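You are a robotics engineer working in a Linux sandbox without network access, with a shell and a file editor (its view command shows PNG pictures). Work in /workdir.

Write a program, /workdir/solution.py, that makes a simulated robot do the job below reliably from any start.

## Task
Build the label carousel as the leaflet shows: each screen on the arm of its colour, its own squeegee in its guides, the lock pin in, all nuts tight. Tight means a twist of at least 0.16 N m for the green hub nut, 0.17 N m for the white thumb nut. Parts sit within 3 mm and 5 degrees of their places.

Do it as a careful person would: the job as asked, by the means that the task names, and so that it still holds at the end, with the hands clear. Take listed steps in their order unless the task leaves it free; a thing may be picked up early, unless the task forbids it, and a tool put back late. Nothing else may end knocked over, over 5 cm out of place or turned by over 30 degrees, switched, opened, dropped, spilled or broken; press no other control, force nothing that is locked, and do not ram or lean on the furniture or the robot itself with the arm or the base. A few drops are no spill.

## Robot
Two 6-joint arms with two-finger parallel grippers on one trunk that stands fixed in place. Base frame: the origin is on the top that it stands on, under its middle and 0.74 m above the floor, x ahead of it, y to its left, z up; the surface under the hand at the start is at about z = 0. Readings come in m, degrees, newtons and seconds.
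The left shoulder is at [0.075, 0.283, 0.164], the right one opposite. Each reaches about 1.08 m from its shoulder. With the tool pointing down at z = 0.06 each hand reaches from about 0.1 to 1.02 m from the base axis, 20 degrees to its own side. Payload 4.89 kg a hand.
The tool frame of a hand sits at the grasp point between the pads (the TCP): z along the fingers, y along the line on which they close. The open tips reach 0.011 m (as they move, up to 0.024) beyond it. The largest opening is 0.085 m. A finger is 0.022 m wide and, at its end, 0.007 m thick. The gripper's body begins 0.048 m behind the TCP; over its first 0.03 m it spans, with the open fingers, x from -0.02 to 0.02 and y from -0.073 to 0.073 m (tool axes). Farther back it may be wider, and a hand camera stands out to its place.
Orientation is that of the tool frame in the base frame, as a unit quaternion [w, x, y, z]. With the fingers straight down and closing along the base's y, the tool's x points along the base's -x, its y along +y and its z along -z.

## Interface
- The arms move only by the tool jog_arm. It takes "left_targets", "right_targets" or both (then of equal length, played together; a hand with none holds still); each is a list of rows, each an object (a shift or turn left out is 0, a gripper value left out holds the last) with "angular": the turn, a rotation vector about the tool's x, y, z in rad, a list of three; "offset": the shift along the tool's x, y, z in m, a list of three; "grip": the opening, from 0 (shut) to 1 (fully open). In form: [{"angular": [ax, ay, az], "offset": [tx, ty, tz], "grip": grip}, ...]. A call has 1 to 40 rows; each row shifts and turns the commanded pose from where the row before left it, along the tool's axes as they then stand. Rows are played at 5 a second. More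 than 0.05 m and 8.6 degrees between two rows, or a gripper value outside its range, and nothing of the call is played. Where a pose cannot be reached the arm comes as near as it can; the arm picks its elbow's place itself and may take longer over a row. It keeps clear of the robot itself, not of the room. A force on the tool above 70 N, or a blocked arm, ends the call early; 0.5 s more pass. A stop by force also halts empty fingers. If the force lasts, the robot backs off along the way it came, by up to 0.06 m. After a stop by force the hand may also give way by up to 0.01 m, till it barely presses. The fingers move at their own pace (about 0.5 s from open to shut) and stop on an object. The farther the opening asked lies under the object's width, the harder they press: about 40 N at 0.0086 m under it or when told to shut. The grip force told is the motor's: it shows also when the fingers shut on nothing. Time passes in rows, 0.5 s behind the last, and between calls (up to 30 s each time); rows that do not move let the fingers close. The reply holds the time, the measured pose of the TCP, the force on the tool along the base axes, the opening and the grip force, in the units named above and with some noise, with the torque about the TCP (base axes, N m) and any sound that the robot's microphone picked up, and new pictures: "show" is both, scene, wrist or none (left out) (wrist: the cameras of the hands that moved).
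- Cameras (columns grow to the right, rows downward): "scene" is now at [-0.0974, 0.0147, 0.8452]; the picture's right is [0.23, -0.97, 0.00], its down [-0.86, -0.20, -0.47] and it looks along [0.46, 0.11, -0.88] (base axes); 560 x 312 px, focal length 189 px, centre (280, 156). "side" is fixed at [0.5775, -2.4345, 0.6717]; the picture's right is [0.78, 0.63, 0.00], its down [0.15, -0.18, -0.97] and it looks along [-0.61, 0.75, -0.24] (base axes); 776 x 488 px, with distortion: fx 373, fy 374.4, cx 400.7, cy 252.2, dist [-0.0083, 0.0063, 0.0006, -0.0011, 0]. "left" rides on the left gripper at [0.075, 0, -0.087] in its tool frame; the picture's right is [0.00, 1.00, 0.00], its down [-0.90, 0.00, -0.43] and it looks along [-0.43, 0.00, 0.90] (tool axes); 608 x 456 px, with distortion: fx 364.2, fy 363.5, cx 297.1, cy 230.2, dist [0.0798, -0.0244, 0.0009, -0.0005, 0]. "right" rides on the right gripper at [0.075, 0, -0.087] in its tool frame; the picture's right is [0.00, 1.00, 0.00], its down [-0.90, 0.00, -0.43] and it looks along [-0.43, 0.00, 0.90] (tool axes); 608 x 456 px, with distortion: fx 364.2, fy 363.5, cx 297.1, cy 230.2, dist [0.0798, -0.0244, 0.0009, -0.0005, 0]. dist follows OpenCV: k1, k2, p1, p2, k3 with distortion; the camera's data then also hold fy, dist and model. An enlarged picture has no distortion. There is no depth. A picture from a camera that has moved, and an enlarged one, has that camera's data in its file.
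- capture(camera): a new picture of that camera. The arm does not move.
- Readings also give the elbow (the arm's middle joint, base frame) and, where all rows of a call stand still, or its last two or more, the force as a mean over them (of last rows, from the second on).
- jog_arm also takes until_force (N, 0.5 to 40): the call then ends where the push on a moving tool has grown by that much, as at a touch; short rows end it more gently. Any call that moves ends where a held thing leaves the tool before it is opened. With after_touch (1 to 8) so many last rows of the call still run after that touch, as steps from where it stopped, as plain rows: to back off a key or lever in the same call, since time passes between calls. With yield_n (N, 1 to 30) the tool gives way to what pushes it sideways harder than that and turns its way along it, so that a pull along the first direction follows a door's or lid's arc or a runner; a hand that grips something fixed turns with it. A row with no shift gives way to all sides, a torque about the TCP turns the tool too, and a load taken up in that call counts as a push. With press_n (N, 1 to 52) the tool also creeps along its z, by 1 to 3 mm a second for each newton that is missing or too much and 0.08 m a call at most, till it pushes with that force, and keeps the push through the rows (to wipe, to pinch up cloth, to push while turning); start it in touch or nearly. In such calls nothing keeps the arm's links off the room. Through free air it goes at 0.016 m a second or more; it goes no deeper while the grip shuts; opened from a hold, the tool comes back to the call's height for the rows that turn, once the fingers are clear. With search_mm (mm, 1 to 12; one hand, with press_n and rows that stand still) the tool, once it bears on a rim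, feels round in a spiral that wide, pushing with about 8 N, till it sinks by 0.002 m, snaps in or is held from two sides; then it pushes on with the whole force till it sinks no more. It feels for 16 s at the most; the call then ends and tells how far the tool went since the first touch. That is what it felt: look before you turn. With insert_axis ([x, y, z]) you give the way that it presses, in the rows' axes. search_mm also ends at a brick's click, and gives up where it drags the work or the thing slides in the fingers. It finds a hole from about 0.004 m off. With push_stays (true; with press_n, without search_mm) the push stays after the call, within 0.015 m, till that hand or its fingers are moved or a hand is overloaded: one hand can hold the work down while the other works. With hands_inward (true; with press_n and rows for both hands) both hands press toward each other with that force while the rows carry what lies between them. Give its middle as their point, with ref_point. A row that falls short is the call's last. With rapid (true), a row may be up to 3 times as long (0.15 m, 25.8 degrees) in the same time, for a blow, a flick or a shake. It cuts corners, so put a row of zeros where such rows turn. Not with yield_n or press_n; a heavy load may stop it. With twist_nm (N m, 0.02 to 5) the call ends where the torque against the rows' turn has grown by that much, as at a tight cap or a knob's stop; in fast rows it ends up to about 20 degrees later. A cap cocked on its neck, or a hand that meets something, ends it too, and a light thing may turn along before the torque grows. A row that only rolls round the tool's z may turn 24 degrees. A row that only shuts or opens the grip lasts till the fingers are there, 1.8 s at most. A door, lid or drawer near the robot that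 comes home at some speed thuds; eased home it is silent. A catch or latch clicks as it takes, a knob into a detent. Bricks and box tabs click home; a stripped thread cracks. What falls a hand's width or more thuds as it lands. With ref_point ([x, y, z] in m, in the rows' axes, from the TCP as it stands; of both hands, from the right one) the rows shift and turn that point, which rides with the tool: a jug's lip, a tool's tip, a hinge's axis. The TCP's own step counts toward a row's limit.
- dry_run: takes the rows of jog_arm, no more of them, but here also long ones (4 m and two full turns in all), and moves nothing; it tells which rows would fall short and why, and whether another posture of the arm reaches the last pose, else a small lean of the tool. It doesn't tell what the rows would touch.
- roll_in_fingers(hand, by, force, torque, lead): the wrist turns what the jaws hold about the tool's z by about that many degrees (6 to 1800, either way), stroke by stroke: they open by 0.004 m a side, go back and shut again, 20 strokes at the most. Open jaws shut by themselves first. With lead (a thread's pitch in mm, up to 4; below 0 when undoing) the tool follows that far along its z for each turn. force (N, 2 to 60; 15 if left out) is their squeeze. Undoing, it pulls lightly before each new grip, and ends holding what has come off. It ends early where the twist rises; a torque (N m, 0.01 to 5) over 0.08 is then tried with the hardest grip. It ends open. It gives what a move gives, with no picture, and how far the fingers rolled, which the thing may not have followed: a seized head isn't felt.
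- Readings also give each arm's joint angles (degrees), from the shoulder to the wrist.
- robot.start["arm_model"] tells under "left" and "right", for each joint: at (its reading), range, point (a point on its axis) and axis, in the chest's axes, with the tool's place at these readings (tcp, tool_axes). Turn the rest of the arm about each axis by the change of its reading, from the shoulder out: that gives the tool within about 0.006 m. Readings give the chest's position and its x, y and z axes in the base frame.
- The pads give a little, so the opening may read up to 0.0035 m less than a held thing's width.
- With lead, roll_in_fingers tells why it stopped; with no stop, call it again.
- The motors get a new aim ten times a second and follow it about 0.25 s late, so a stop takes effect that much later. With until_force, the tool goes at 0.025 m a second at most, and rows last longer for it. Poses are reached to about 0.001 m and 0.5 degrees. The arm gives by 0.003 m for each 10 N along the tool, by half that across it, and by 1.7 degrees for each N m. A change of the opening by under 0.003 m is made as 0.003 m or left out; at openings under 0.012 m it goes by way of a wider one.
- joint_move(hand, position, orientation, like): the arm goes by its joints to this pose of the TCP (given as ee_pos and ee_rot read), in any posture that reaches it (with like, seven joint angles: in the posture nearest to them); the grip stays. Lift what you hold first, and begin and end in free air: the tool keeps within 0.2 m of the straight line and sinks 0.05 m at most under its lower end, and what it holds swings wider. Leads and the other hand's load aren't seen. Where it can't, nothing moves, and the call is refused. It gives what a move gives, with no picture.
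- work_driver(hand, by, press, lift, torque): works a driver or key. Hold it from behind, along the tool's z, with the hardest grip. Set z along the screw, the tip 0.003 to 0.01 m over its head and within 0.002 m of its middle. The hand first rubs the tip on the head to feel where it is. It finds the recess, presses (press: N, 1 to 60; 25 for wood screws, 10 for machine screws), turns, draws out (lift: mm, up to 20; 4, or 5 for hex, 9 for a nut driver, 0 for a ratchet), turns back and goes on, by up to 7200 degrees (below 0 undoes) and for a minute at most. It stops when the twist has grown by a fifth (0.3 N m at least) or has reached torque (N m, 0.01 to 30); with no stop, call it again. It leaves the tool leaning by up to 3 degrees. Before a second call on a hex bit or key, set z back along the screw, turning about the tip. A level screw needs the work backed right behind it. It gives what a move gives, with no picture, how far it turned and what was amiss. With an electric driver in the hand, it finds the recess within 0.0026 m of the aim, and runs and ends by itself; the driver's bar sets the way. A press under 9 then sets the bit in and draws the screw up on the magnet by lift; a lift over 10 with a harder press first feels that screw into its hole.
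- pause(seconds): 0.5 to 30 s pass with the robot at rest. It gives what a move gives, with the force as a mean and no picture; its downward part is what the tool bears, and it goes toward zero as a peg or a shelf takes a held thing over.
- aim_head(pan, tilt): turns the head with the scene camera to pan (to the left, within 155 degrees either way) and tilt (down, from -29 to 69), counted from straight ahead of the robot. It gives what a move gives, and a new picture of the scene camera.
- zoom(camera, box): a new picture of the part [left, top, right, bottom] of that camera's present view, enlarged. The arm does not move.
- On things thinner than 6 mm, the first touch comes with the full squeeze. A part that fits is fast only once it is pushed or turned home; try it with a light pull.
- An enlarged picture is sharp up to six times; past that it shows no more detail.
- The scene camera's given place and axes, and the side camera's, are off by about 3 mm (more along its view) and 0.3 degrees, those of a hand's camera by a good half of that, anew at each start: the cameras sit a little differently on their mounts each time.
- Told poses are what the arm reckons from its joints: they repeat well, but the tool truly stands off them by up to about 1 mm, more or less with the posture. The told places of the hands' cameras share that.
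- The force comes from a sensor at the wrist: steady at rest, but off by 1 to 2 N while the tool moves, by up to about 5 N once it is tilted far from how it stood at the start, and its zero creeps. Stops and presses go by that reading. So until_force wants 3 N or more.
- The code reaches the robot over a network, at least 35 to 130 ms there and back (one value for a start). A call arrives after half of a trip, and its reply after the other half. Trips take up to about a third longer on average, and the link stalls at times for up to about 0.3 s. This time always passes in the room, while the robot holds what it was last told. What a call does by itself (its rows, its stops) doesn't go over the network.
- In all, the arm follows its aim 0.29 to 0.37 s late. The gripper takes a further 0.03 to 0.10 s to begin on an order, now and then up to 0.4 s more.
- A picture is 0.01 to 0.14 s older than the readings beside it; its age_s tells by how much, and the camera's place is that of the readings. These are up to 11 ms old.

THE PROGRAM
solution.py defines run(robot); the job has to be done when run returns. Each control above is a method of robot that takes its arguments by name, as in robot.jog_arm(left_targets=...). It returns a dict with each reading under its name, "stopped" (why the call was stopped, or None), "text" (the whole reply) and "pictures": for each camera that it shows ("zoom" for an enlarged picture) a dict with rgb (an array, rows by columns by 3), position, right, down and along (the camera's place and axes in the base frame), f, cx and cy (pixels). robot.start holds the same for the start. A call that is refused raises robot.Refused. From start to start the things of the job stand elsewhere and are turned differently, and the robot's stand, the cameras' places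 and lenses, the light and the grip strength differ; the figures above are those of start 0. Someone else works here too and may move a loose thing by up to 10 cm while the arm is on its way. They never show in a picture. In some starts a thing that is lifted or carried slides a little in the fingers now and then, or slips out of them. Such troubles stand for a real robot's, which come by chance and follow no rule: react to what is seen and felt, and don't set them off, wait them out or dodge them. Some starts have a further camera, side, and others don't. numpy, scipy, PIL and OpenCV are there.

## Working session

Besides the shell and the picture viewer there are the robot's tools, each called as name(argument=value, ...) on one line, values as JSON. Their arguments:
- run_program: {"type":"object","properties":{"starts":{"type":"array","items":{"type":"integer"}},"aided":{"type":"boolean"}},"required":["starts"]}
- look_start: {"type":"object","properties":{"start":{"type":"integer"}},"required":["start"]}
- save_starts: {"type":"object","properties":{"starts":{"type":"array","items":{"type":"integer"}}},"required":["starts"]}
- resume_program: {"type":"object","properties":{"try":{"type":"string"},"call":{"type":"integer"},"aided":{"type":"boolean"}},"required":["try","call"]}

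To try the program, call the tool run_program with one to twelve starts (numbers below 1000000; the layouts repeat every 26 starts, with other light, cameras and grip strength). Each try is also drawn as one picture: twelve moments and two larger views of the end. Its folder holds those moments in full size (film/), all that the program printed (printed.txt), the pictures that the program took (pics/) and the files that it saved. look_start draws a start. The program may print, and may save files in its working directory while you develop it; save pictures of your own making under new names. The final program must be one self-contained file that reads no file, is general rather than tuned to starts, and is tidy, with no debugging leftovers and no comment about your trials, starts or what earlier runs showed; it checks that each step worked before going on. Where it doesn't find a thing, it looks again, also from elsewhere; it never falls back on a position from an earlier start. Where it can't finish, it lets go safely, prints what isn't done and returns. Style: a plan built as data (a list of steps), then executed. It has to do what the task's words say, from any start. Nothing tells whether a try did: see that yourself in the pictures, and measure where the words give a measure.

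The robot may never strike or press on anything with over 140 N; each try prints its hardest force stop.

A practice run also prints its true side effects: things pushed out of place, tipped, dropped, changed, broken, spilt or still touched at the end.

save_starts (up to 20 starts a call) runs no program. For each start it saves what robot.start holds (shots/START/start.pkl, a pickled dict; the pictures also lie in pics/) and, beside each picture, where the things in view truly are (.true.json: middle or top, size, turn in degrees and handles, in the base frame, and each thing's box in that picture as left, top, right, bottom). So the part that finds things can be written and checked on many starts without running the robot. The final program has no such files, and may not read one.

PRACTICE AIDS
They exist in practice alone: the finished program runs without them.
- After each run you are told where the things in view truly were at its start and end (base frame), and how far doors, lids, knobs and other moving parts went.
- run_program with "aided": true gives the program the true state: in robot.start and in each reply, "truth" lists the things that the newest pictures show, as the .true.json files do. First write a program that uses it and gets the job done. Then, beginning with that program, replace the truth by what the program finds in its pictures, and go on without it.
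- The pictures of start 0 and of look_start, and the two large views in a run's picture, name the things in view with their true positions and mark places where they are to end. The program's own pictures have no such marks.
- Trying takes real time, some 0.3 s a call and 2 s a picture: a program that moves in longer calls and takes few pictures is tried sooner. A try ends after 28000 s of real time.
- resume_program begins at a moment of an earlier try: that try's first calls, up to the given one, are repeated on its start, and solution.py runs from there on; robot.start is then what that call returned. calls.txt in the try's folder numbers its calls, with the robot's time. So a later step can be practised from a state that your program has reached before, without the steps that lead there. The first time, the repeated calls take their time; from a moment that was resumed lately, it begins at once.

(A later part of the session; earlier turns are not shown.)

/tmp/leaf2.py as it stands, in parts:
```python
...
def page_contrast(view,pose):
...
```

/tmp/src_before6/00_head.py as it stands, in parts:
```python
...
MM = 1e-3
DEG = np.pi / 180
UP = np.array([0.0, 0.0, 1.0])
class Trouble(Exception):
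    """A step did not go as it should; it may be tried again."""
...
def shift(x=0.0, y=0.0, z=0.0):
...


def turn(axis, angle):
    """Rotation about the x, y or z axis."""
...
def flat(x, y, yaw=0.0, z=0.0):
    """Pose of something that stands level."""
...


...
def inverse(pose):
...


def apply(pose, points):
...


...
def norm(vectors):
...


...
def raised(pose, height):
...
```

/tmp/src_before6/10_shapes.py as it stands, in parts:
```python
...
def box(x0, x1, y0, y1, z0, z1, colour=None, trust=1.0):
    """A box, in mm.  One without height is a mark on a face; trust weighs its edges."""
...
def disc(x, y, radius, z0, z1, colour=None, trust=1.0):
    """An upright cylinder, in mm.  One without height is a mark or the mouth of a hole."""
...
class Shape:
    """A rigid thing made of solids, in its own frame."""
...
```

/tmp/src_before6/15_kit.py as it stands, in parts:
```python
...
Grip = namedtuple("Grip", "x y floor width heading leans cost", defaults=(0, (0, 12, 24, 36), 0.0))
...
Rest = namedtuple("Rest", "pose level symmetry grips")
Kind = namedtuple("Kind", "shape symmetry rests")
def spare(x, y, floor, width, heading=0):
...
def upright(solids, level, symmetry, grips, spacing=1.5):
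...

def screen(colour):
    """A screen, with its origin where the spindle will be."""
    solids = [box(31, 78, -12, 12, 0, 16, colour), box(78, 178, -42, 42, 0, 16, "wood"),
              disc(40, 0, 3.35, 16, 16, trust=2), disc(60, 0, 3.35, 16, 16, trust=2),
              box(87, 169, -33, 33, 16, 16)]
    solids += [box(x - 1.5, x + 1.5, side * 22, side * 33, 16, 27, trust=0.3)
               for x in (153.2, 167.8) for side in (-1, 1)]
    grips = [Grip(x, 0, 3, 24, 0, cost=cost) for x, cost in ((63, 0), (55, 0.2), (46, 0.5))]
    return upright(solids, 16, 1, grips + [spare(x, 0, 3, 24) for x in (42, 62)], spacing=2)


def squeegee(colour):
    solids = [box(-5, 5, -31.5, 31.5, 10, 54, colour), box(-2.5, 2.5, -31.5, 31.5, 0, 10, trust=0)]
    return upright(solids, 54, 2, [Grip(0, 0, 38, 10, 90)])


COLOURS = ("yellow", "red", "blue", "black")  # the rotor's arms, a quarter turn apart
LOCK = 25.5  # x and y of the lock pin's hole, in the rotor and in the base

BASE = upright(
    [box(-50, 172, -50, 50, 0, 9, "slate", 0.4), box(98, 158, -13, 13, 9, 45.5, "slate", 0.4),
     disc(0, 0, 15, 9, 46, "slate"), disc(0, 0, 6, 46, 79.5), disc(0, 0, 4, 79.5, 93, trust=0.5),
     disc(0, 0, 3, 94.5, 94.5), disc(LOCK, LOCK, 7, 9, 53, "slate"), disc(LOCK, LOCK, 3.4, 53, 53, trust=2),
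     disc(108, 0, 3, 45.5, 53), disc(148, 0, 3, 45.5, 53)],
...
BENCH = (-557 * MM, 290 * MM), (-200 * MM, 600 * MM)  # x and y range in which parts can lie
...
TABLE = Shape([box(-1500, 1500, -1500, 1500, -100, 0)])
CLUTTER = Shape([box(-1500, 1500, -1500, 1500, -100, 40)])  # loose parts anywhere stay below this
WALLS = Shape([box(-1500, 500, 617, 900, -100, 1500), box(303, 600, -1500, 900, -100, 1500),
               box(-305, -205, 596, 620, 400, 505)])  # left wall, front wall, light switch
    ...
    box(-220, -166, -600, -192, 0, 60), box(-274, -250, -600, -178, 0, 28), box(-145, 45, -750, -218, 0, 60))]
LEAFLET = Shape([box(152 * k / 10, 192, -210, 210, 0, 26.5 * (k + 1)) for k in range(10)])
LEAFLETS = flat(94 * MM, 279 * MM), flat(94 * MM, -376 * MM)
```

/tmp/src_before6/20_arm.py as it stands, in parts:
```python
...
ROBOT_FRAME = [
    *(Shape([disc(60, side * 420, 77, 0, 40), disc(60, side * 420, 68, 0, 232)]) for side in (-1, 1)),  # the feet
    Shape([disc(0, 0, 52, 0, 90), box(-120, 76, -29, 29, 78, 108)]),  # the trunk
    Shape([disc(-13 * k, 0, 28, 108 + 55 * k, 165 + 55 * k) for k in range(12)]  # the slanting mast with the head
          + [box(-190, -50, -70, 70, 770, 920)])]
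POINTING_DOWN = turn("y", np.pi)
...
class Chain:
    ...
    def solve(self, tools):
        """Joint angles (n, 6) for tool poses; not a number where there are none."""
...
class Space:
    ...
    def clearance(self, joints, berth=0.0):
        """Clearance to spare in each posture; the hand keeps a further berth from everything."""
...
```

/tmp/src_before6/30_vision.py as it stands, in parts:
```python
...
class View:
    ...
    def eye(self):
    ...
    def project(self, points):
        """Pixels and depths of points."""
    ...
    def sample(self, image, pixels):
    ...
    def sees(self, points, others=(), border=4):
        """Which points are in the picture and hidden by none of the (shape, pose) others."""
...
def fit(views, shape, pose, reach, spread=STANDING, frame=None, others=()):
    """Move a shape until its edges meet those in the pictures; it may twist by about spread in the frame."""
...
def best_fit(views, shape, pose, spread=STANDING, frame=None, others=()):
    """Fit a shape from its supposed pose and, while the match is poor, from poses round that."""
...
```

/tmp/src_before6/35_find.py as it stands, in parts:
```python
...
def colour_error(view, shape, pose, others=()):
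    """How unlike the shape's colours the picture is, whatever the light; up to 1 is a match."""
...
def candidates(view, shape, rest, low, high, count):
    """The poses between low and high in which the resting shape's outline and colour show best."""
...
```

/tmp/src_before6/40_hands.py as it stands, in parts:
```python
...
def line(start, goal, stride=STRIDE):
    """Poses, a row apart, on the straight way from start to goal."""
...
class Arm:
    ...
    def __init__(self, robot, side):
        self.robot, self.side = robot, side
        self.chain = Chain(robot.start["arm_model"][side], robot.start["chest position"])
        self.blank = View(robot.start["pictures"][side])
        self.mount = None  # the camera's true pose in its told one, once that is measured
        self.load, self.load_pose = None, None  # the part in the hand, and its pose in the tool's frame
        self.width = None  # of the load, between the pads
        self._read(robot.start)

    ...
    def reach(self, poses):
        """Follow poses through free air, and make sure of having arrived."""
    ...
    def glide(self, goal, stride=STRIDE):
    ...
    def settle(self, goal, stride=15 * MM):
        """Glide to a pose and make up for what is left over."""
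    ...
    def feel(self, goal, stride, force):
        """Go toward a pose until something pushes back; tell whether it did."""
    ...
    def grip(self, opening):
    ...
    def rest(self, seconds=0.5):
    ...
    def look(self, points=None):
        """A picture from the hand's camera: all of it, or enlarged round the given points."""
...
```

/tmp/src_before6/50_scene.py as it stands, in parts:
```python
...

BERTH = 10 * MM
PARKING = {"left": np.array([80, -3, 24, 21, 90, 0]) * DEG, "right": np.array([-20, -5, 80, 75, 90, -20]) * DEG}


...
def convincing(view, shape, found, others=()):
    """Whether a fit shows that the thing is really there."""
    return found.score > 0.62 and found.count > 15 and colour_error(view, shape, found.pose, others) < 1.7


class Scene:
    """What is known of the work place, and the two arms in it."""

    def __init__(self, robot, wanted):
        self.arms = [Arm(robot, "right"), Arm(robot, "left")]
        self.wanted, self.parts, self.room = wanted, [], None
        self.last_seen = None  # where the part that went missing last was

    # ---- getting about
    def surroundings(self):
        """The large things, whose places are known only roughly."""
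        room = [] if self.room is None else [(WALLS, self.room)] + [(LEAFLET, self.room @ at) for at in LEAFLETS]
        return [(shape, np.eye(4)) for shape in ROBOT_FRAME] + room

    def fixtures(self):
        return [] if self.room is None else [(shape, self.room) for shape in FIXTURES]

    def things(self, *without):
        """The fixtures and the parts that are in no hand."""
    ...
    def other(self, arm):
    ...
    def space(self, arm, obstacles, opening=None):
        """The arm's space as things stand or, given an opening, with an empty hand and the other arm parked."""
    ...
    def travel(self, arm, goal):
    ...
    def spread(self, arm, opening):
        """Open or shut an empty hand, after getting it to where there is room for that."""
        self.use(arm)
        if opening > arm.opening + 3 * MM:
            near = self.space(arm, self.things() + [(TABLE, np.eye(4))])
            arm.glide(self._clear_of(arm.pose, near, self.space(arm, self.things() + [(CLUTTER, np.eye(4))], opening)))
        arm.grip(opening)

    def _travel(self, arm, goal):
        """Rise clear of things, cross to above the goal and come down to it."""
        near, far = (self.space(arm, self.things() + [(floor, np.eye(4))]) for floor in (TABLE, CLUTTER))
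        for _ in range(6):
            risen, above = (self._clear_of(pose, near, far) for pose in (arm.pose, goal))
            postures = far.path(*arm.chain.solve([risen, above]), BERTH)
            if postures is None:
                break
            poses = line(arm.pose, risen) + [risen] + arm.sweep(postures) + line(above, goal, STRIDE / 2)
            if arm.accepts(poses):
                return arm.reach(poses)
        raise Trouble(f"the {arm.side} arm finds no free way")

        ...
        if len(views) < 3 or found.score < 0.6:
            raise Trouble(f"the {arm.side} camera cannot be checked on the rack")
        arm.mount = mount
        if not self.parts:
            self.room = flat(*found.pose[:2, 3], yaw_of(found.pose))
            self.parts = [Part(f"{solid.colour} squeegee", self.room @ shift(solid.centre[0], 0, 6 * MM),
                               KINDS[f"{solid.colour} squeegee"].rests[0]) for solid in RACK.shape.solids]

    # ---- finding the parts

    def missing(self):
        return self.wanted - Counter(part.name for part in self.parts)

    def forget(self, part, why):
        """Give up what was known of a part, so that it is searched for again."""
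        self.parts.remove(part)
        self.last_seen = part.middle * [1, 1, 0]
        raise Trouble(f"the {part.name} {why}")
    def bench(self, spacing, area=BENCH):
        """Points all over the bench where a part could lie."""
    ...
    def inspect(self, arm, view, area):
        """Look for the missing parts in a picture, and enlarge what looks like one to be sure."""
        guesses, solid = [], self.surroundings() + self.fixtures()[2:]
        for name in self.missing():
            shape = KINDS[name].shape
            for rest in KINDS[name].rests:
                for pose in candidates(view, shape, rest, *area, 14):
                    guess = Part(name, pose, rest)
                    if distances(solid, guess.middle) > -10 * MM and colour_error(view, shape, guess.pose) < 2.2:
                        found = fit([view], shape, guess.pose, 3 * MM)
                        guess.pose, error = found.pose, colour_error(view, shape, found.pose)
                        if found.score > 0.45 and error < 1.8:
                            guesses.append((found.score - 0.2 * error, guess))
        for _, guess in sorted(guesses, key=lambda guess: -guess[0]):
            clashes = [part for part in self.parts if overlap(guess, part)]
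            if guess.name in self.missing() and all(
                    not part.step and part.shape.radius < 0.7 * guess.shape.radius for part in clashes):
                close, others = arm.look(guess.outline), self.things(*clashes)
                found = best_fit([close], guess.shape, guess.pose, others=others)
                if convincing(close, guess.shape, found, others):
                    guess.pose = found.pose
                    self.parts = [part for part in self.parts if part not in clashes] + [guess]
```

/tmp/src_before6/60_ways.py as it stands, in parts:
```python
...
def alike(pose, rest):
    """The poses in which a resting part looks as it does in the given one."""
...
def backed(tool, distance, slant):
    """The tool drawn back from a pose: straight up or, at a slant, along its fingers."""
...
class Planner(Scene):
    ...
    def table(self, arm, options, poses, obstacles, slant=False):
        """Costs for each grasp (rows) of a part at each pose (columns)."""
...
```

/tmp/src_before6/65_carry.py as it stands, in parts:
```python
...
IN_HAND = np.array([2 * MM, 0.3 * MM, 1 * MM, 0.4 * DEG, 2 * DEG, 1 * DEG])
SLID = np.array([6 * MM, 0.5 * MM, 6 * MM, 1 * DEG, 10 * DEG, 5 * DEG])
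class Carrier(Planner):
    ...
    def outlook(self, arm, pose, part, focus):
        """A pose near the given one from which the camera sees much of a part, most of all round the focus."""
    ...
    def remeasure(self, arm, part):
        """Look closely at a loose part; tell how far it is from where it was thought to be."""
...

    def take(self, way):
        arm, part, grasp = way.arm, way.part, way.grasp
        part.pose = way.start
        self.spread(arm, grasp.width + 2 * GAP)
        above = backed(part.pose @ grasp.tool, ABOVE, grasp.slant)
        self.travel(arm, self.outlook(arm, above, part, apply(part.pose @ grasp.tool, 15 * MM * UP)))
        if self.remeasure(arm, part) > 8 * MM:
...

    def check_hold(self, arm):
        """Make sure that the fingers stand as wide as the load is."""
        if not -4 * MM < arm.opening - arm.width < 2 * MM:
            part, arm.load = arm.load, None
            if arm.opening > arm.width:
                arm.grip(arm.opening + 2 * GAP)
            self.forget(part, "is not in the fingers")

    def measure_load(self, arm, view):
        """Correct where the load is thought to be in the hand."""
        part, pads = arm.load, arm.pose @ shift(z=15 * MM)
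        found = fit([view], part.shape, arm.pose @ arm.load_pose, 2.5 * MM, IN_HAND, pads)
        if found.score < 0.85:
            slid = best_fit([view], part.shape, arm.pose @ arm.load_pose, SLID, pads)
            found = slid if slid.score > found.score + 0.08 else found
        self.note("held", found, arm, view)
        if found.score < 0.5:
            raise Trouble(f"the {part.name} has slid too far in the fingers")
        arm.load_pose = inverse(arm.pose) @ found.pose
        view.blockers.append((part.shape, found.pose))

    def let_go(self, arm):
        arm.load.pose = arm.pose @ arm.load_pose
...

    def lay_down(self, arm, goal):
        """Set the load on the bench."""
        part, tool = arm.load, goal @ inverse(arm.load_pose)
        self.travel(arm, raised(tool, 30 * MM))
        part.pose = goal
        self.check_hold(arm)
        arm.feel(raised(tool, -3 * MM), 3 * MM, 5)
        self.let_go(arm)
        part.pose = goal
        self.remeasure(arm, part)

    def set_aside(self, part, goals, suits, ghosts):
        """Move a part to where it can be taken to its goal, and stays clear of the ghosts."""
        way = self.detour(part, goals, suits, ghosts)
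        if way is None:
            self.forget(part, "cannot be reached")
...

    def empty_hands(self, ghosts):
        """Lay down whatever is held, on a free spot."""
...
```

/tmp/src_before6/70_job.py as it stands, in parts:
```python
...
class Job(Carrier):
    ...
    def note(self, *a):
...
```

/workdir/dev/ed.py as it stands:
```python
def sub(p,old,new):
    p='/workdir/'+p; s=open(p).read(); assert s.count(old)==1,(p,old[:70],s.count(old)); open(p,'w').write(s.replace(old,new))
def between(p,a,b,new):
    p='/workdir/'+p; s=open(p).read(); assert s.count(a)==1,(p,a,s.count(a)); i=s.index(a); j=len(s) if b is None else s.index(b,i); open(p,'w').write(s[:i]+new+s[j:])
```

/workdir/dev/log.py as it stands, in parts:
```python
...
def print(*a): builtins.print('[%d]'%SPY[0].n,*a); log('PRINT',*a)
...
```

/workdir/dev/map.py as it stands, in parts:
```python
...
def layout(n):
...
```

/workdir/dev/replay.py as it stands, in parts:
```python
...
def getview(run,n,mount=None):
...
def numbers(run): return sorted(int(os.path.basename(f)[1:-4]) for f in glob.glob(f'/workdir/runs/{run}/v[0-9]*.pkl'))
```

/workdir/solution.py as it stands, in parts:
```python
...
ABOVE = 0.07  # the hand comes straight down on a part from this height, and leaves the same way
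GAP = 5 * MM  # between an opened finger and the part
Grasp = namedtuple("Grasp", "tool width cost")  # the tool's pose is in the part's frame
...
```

```bash
cd /workdir && cat > /tmp/e1.py <<'E'
exec(open('/workdir/dev/ed.py').read())
K='src/15_kit.py'
between(K,'def screen(colour):','COLOURS =','''def screen(colour):
    """A screen, with its origin where the spindle will be."""
    solids = [box(31, 78, -12, 12, 0, 16, colour), box(78, 87, -42, 42, 0, 16, "wood"),
              box(169, 178, -42, 42, 0, 16, "wood"), box(87, 169, -42, -33, 0, 16, "wood"),
              box(87, 169, 33, 42, 0, 16, "wood"), box(86, 170, -34, 34, 0, 2, trust=0),
              disc(40, 0, 3.35, 16, 16, trust=2), disc(60, 0, 3.35, 16, 16, trust=2)]
    solids += [box(x - 1.5, x + 1.5, side * 22, side * 33, 16, 27, trust=0.3)
               for x in (153.2, 167.8) for side in (-1, 1)]
    grips = [Grip(x, 0, 3, 24, 0, cost=cost) for x, cost in ((63, 0), (55, 0.2), (46, 0.5))]
    grips += [spare(x, 0, 3, 24) for x in (42, 62)] + [spare(116, y, 5, 9) for y in (-37.5, 37.5)]
    return upright(solids, 16, 1, grips, spacing=2)


def squeegee(colour):
    """A squeegee stands in its rack; one that has fallen lies on its face."""
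    shape = Shape([box(-2, 2, -25, 25, 30, 44, colour, 0), box(-5, 5, -31.5, 31.5, 10, 54),
                   box(-2.5, 2.5, -31.5, 31.5, 0, 10, trust=0)])
    lying = [shift(z=5 * MM) @ turn("y", np.pi / 2) @ turn("z", angle) for angle in (0,)]
    return Kind(shape, 2, [Rest(np.eye(4), 54 * MM, 2, [Grip(0, 0, 38, 10, 90)]),
                           Rest(lying[0], 10 * MM, 1, [Grip(40, 0, 1.5, 63, 0, (45, 54)), spare(32, 0, 1.5, 63)])])


''')
sub(K,'''    lying = [shift(z=5 * MM) @ turn("y", np.pi / 2) @ turn("z", angle) for angle in (0,)]
    return Kind(shape, 2, [Rest(np.eye(4), 54 * MM, 2, [Grip(0, 0, 38, 10, 90)]),
                           Rest(lying[0], 10 * MM, 1, [Grip(40, 0, 1.5, 63, 0, (45, 54)), spare(32, 0, 1.5, 63)])])
''','''    lying = Rest(shift(z=5 * MM) @ turn("y", np.pi / 2), 10 * MM, 1,
                 [Grip(40, 0, 1.5, 63, 0, (45, 54)), spare(32, 0, 1.5, 63)])
    return Kind(shape, 2, [Rest(np.eye(4), 54 * MM, 2, [Grip(0, 0, 38, 10, 90)]), lying])
''')
between(K,'LEAFLET = ',None,'''LEAFLET = Shape([box(152 * k / 10, 192, -210, 210, 0, 26.5 * (k + 1)) for k in range(10)])
LEAFLETS = flat(94 * MM, 279 * MM), flat(94 * MM, -376 * MM)  # this kit's, roughly, and the neighbouring kit's
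PAGE, PAGE_SLOPE = Shape([box(0, 300, -210, 210, -1, 0)], 4 * MM), turn("y", -60 * DEG)
''')
S='src/50_scene.py'
sub(S,'''        self.wanted, self.parts, self.room = wanted, [], None
''','''        self.wanted, self.parts, self.room, self.leaflet = wanted, [], None, None
        self.clutter = CLUTTER, np.eye(4)
''')
between(S,'        room = [] if self.room is None else [(WALLS','    def fixtures','''        large = [(shape, np.eye(4)) for shape in ROBOT_FRAME]
        if self.room is not None:
            own = self.room @ LEAFLETS[0] if self.leaflet is None else self.leaflet
            large += [(WALLS, self.room), (LEAFLET, own), (LEAFLET, self.room @ LEAFLETS[1])]
        return large

''')
s=open('/workdir/'+S).read()
s=s.replace('self.things() + [(CLUTTER, np.eye(4))]','self.things() + [self.clutter]')
s=s.replace('''(self.space(arm, self.things() + [(floor, np.eye(4))]) for floor in (TABLE, CLUTTER))''','''(self.space(arm, self.things() + [floor]) for floor in ((TABLE, np.eye(4)), self.clutter))''')
open('/workdir/'+S,'w').write(s)
sub(S,'''    # ---- finding the parts
''','''    def overlook(self, poses):
        """Wide views from those of the poses that an arm can get to."""
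        for pose in poses:
            for arm in sorted(self.arms, key=self.parked):
                if self.space(arm, self.things() + [self.clutter]).clearance(arm.chain.solve(pose), BERTH)[0] > 0:
                    self.travel(arm, pose)
                    yield arm.look()
                    break

    def find_leaflet(self):
        """The leaflet stands loose: measure where, by the near corner of its pale page."""
        stands = [self.room @ LEAFLETS[0] @ shift(y=y) for y in np.arange(-0.1, 0.101, 0.0125)]
        for view in self.overlook(self.room @ flat(-0.03, y, heading * DEG, 0.42) @ POINTING_DOWN @ turn("y", 15 * DEG)
                                  for y, heading in ((0.07, 0), (0.0, 0), (0.14, 0), (0.07, 60), (0.07, -60))):
            fits = [fit([view], PAGE, stand @ PAGE_SLOPE, 12 * MM, LEANING, stand) for stand in stands]
            found = max(fits, key=lambda found: found.count * page_contrast(view, found.pose))
            if found.score > 0.6 and found.count > 80 and page_contrast(view, found.pose) > 0.05:
                self.leaflet = found.pose @ inverse(PAGE_SLOPE)
                return
        raise Trouble("the leaflet is not to be seen")

    # ---- finding the parts
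''')
sub(S,'''class Scene:''','''def page_contrast(view, pose):
    """How much lighter the picture is inside the page's near side than outside it."""
    inside, outside = (apply(pose, [[(x, PAGE.low[1] + y, 0) for x in np.arange(0.01, 0.12, 0.005) for y in offsets]])
                       for offsets in ((0.005, 0.01, 0.015), (-0.005, -0.015, -0.025)))
    return np.subtract(*(np.median(view.sample(view.tone, view.project(strip)[0])) for strip in (inside, outside)))


class Scene:''')
sub(S,'''BERTH = 10 * MM
''','''BERTH = 10 * MM
LEANING = np.array([10 * MM, 10 * MM, MM, 0.2 * DEG, 0.2 * DEG, 1.5 * DEG])  # how far the leaflet's page may be off
''')
sub(S,'found.score > 0.62 and found.count > 15','found.score > 0.66 and found.count > 25')
sub(S,'''                close, others = arm.look(guess.outline), self.things(*clashes)
''','''                close = arm.look(guess.outline)
                others = self.things(*clashes) + [(shape, np.eye(4)) for shape in ROBOT_FRAME]
''')
E
python /tmp/e1.py && cat dev/lib.py dev/truth.py dev/build.py dev/t8.py
```

```text
import glob,pickle,json,os,sys,time
for _f in sorted(glob.glob('/workdir/src/*.py')): exec(compile(open(_f).read(),_f,'exec'))
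np.set_printoptions(precision=3,suppress=True,linewidth=200)
def load(n): return pickle.load(open(n,'rb'))
# truth -> my poses
NAMES={'carousel base':'base','four-armed rotor':'rotor','white platen':'platen','white collar':'collar','orange lock pin':'lock pin','green hub nut':'hub nut','white thumb nut':'thumb nut'}
def from_truth(t):
    n=t['name']; x,y,z=t['centre']; yaw=t.get('yaw',0)*DEG
    if 'leaflet' in n: return None,None
    k=NAMES.get(n) or ('bearing ring' if 'ring' in n else n.replace('small ',''))
    if k not in KINDS: return None,None
    z0=t['foot_top_z'][0]
    if k=='base': return k,flat(x,y,yaw-np.pi/2,z0)@shift(-0.061)
    if k=='rotor': return k,flat(x,y,yaw-np.pi/2,z0)
    if 'screen' in k: return k,flat(x,y,yaw-np.pi/2,z0)@shift(-0.1045)
    if k=='platen': return k,flat(x,y,yaw+np.pi/2,z0)
    if 'squeegee' in k: return k,flat(x,y,yaw+np.pi/2,z0)
    if k=='lock pin' and t['tilt']>45: return k,flat(x,y,yaw-np.pi/2)@shift(0.002)@KINDS[k].rests[0].pose
    return k,flat(x,y,0,z0)
def undist(p):
    K=np.array([[p['f'],0,p['cx']],[0,p.get('fy',p['f']),p['cy']],[0,0,1]]); K2=K.copy(); K2[1,1]=p['f']
    q=dict(p); q['rgb']=cv2.undistort(p['rgb'],K,np.array(p['dist']),None,K2); return q
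import glob,sys
src=''.join(open(f).read() for f in sorted(glob.glob('/workdir/src/*.py')))
for f in sys.argv[1:]: src+='\n\n'+open('/workdir/dev/'+f).read()
open('/workdir/solution.py','w').write(src); compile(src,'s','exec'); print(src.count('\n'),'lines')
# offline: rank of the true pose among the candidates, for all kinds, in the saved wide views; completes the states with the pin
exec(open('/workdir/dev/t7.py').read().split("if __name__=='__main__':\n    job=getjob")[0])
from collections import defaultdict
R=defaultdict(list)
for n in map(int,sys.argv[1:]):
    run='016_start%d'%n; job=getjob(run+'/state_0.pkl'); T=truth_of(n%26)
    area=apply(job.room, [[*corner, 0] for corner in zip(*BENCH)])[:, :2]
    views=[v for v in (getview(run,k) for k in numbers(run)[10:]) if v.f<400][:8]
    if not any(p.name=='lock pin' for p in job.parts):
        best=None
        for v in views:
            for g in candidates(v,PIN.shape,PIN.rests[0],*area,4):
                f=fit(views,PIN.shape,g,3*MM); e=colour_error(v,PIN.shape,f.pose)
                if e<0.9 and (best is None or f.count*f.score>best.count*best.score): best=f
        print(n,'pin',(best.pose[:3,3]*1e3).round(),best.score,[t['centre'] for t in T if 'lock pin' in t['name']][:1])
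        s=load('/workdir/runs/%s/state_0.pkl'%run); s['parts'].append(('lock pin',best.pose,0,None)); pickle.dump(s,open('/workdir/runs/%s/state_1.pkl'%run,'wb'))
        job.parts.append(Part('lock pin',best.pose,PIN.rests[0]))
    for v in views[:5]:
        for name in {p.name for p in job.parts if 'squee' not in p.name}:
            ps=[p for p in job.parts if p.name==name and v.sees(apply(p.pose,p.shape.corners),border=5).all()]
            if not ps: continue
            c=candidates(v,ps[0].shape,ps[0].rest,*area,60)
            for p in ps:
                r=[i for i,g in enumerate(c) if min(norm(apply(g,p.shape.corners)-apply(a,p.shape.corners)).max() for a in alike(p.pose,p.rest))<0.009]
                R[name].append(r[0] if r else 99)
for k,v in sorted(R.items()): print(k,sorted(v))
```

```bash
cd /workdir && cat > /tmp/v1.py <<'E'
exec(open('/workdir/dev/map.py').read().split("if __name__=='__main__':\n    ims")[0])
def old(colour):
    solids = [box(31, 78, -12, 12, 0, 16, colour), box(78, 178, -42, 42, 0, 16, "wood"), disc(40, 0, 3.35, 16, 16, trust=2), disc(60, 0, 3.35, 16, 16, trust=2), box(87, 169, -33, 33, 16, 16)]
    solids += [box(x - 1.5, x + 1.5, side * 22, side * 33, 16, 27, trust=0.3) for x in (153.2, 167.8) for side in (-1, 1)]
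    return Shape(solids,2*MM)
R=[]
for n in (46,47,48,49,50,51):
    run='018_start%d'%n; job=layout(n%26)
    area=apply(job.room, [[*corner, 0] for corner in zip(*BENCH)])[:, :2]
    for k in numbers(run):
        v=getview(run,k)
        for p in job.parts:
            if 'screen' in p.name and v.sees(apply(p.pose,p.shape.corners),border=5).all():
                o=old(p.name.split()[0]); a=fit([v],o,p.pose,2.5*MM); b=fit([v],p.shape,p.pose,2.5*MM)
                rk=''
                if v.f<400:
                    for sh in (o,p.shape):
                        c=candidates(v,sh,p.rest,*area,14); r=[i for i,g in enumerate(c) if norm(apply(g,p.shape.corners)-apply(p.pose,p.shape.corners)).max()<0.009]; rk+=' %s'%(r[:1])
                R.append([a.score,b.score,colour_error(v,o,a.pose),colour_error(v,p.shape,b.pose),norm(apply(a.pose,p.shape.corners)-apply(b.pose,p.shape.corners)).max()*1e3])
                if rk and rk!=' [0] [0]': print(run,k,p.name,rk)
R=np.array(R); print(len(R),np.percentile(R,[0,10,50,90,100],axis=0))
# squeegees in the rack
for n in (46,47,48):
    run='018_start%d'%n; job=layout(n%26)
    for k in numbers(run)[1:8]:
        v=getview(run,k)
        print(n,k,[ '%.2f/%.2f'%(f.score,colour_error(v,p.shape,f.pose,job.things(p))) for p in job.parts if 'squee' in p.name for f in [fit([v],p.shape,p.pose,2.5*MM,others=job.things(p))]])
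E
python /tmp/v1.py
```

```text
39 [[0.54 0.53 0.15 0.09 0.  ]
 [0.84 0.83 0.23 0.23 0.  ]
 [0.93 0.91 0.39 0.4  0.02]
 [0.95 0.94 0.7  0.67 0.07]
 [0.96 0.95 0.86 0.75 0.22]]
46 8 ['0.98/0.68', '0.95/0.74', '0.97/0.21', '0.99/0.61']
46 11 ['0.96/0.48', '0.94/0.64', '0.97/0.31', '0.99/0.64']
46 14 ['0.97/0.55', '0.97/0.67', '0.97/0.23', '0.96/0.68']
46 17 ['0.97/0.47', '0.58/0.61', '0.97/0.23', '0.98/0.68']
46 20 ['0.97/0.58', '0.94/0.75', '0.97/0.36', '0.96/0.52']
46 25 ['0.97/0.58', '0.41/0.55', '0.94/0.14', '0.36/0.43']
46 28 ['0.92/0.36', '0.95/0.35', '0.94/0.31', '0.97/0.53']
47 8 ['0.98/0.64', '0.93/0.59', '0.97/0.19', '0.98/0.40']
47 11 ['0.97/0.38', '0.95/0.45', '0.97/0.32', '0.98/0.38']
47 14 ['0.48/0.60', '0.97/0.45', '0.97/0.10', '0.96/0.49']
47 17 ['0.97/0.43', '0.50/0.45', '0.96/0.31', '0.98/0.61']
47 20 ['0.96/0.55', '0.93/0.45', '0.96/0.10', '0.99/0.50']
47 25 ['0.92/0.56', '0.92/0.60', '0.94/0.10', '0.92/0.50']
47 28 ['0.85/0.36', '0.83/0.45', '0.84/0.34', '0.83/0.60']
48 8 ['0.97/0.17', '0.95/0.18', '0.95/0.07', '0.97/0.23']
48 11 ['0.93/0.34', '0.90/0.18', '0.92/0.63', '0.97/0.37']
48 14 ['0.92/0.17', '0.94/0.18', '0.95/0.35', '0.97/0.38']
48 17 ['0.97/0.20', '0.88/0.18', '0.95/0.43', '0.95/0.43']
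48 20 ['0.90/0.73', '0.86/0.18', '0.90/0.23', '0.92/0.08']
48 26 ['0.94/0.04', '0.71/0.02', '0.93/0.10', '0.93/0.12']
48 29 ['0.89/0.37', '0.85/0.22', '0.80/0.63', '0.87/0.11']
```

```bash
cd /workdir
cat > /tmp/e2.py <<'E'
exec(open('/workdir/dev/ed.py').read())
C='src/65_carry.py'
between(C,'    def take(self, way):','    def check_hold','''    def seize(self, way):
        """Look at a part from close by, come down on it and shut the fingers."""
        arm, part, grasp = way.arm, way.part, way.grasp
        part.pose = way.start
        self.spread(arm, grasp.width + 2 * GAP)
        above = backed(part.pose @ grasp.tool, ABOVE, grasp.slant)
        self.travel(arm, self.outlook(arm, above, part, apply(part.pose @ grasp.tool, 15 * MM * UP)))
        if self.remeasure(arm, part) > 8 * MM:
            raise Trouble(f"the {part.name} has moved")
        tool = part.pose @ grasp.tool
        arm.reach(line(arm.pose, above) + line(above, backed(tool, 30 * MM, grasp.slant)))
        if arm.feel(tool, 5 * MM, 6):
            arm.glide(above)
            self.forget_near(part)
            self.forget(part, "is not free to be taken")
        arm.settle(tool)
        arm.grip(grasp.width - 10 * MM)
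        arm.load, arm.load_pose, arm.width, arm.offers = part, inverse(arm.pose) @ part.pose, grasp.width, 0
        self.check_hold(arm)

    def take(self, way):
        self.seize(way)
        way.arm.glide(backed(way.arm.pose, ABOVE, way.grasp.slant), 15 * MM)
        self.check_hold(way.arm)

    def forget_near(self, part):
        """Something is in the way: give up what was known of the part's neighbours on the bench."""
        self.parts = [other for other in self.parts if other is part or other.step or other.pose[2, 3] > 5.5 * MM
                      and other.name != "lock pin" or norm(other.middle - part.middle) > 0.2]

''')
sub(C,'''        self.parts = [other for other in self.parts if other is part or other.step or other.pose[2, 3] > 5.5 * MM
                      and other.name != "lock pin" or norm(other.middle - part.middle) > 0.2]
''','''        self.parts = [other for other in self.parts if other is part or other.step or "squeegee" in other.name
                      or norm(other.middle - part.middle) > 0.2]
''')
between(C,'    def check_hold','    def measure_load','''    def check_hold(self, arm):
        """Make sure that the fingers stand as wide as the load is."""
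        if not -4 * MM < arm.opening - arm.width < 2 * MM:
            part, arm.load = arm.load, None
            if arm.opening > arm.width:
                arm.grip(arm.opening + 2 * GAP)
            self.forget(part, "is not in the fingers")

''')
between(C,'    def measure_load','    def let_go','''    def measure_load(self, arm, view):
        """Correct where the load is thought to be in the hand; tell whether the picture shows that."""
        part, pads = arm.load, arm.pose @ shift(z=15 * MM)
        found = fit([view], part.shape, arm.pose @ arm.load_pose, 2.5 * MM, IN_HAND, pads)
        if found.score < 0.85:
            slid = best_fit([view], part.shape, arm.pose @ arm.load_pose, SLID, pads)
            found = slid if slid.score > found.score + 0.08 else found
        self.note("held", found, arm, view)
        if found.score > 0.5:
            arm.load_pose = inverse(arm.pose) @ found.pose
        view.blockers.append((part.shape, arm.pose @ arm.load_pose))
        return found.score > 0.5

''')
between(C,'    def lay_down','    def set_aside','''    def lay_down(self, arm, goal):
        """Set the load on the bench."""
        part = arm.load
        self.travel(arm, raised(goal @ inverse(arm.load_pose), 45 * MM))
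        part.pose = goal
        self.check_hold(arm)
        self.measure_load(arm, arm.look(apply(arm.pose @ arm.load_pose, part.shape.corners)))
        tool = goal @ inverse(arm.load_pose)
        arm.settle(raised(tool, 30 * MM))
        arm.feel(raised(tool, -3 * MM), 3 * MM, 5)
        self.let_go(arm)
        part.pose = goal
        self.remeasure(arm, part)

''')
between(C,'    def empty_hands',None,'''    def place_for(self, arm, poses, obstacles):
        """The pose, of those given, to which the arm can best bring its load; None if there is none."""
        costs = self.table(arm, [Grasp(inverse(arm.load_pose), arm.width)], poses, obstacles)[0]
        return poses[costs.argmin()] if np.isfinite(costs.min()) else None

    def empty_hands(self, ghosts):
        """Lay down whatever is held: on a free spot or, a part that cannot stand there, back where it was."""
        for arm in self.arms:
            if arm.load:
                self.check_hold(arm)
                part, obstacles = arm.load, self.things() + ghosts
                if part.rest.level > 50 * MM:
                    spots = [[part.pose]]
                else:
                    spots = self.spots(part.shape, part.rest, obstacles)
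                goals = (self.place_for(arm, [same for pose in poses for same in alike(pose, part.rest)], obstacles)
                         for poses in spots)
                goal = next((goal for goal in goals if goal is not None), None)
                if goal is None:
                    raise Trouble(f"there is no place to lay the {part.name} down")
                self.lay_down(arm, goal)
''')
sub('src/40_hands.py','''        self.width = None  # of the load, between the pads
''','''        self.width, self.offers = None, 0  # the load's width between the pads; how often it was brought to its seat
''')
E
python /tmp/e2.py; sed -n 1,20p src/90_plan.py | head -5
```

```text
# ---------------------------------------------------------------- the plan

# The skill, the part, the part that it goes on, its seat in the base's frame, how far above the seat
# it first meets something, how far above the seat it is let go, and a nut's pitch and twist.
Step = namedtuple("Step", "skill part host seat entry short thread", defaults=(None, None, np.eye(4), 0.0, 0.0, None))
```

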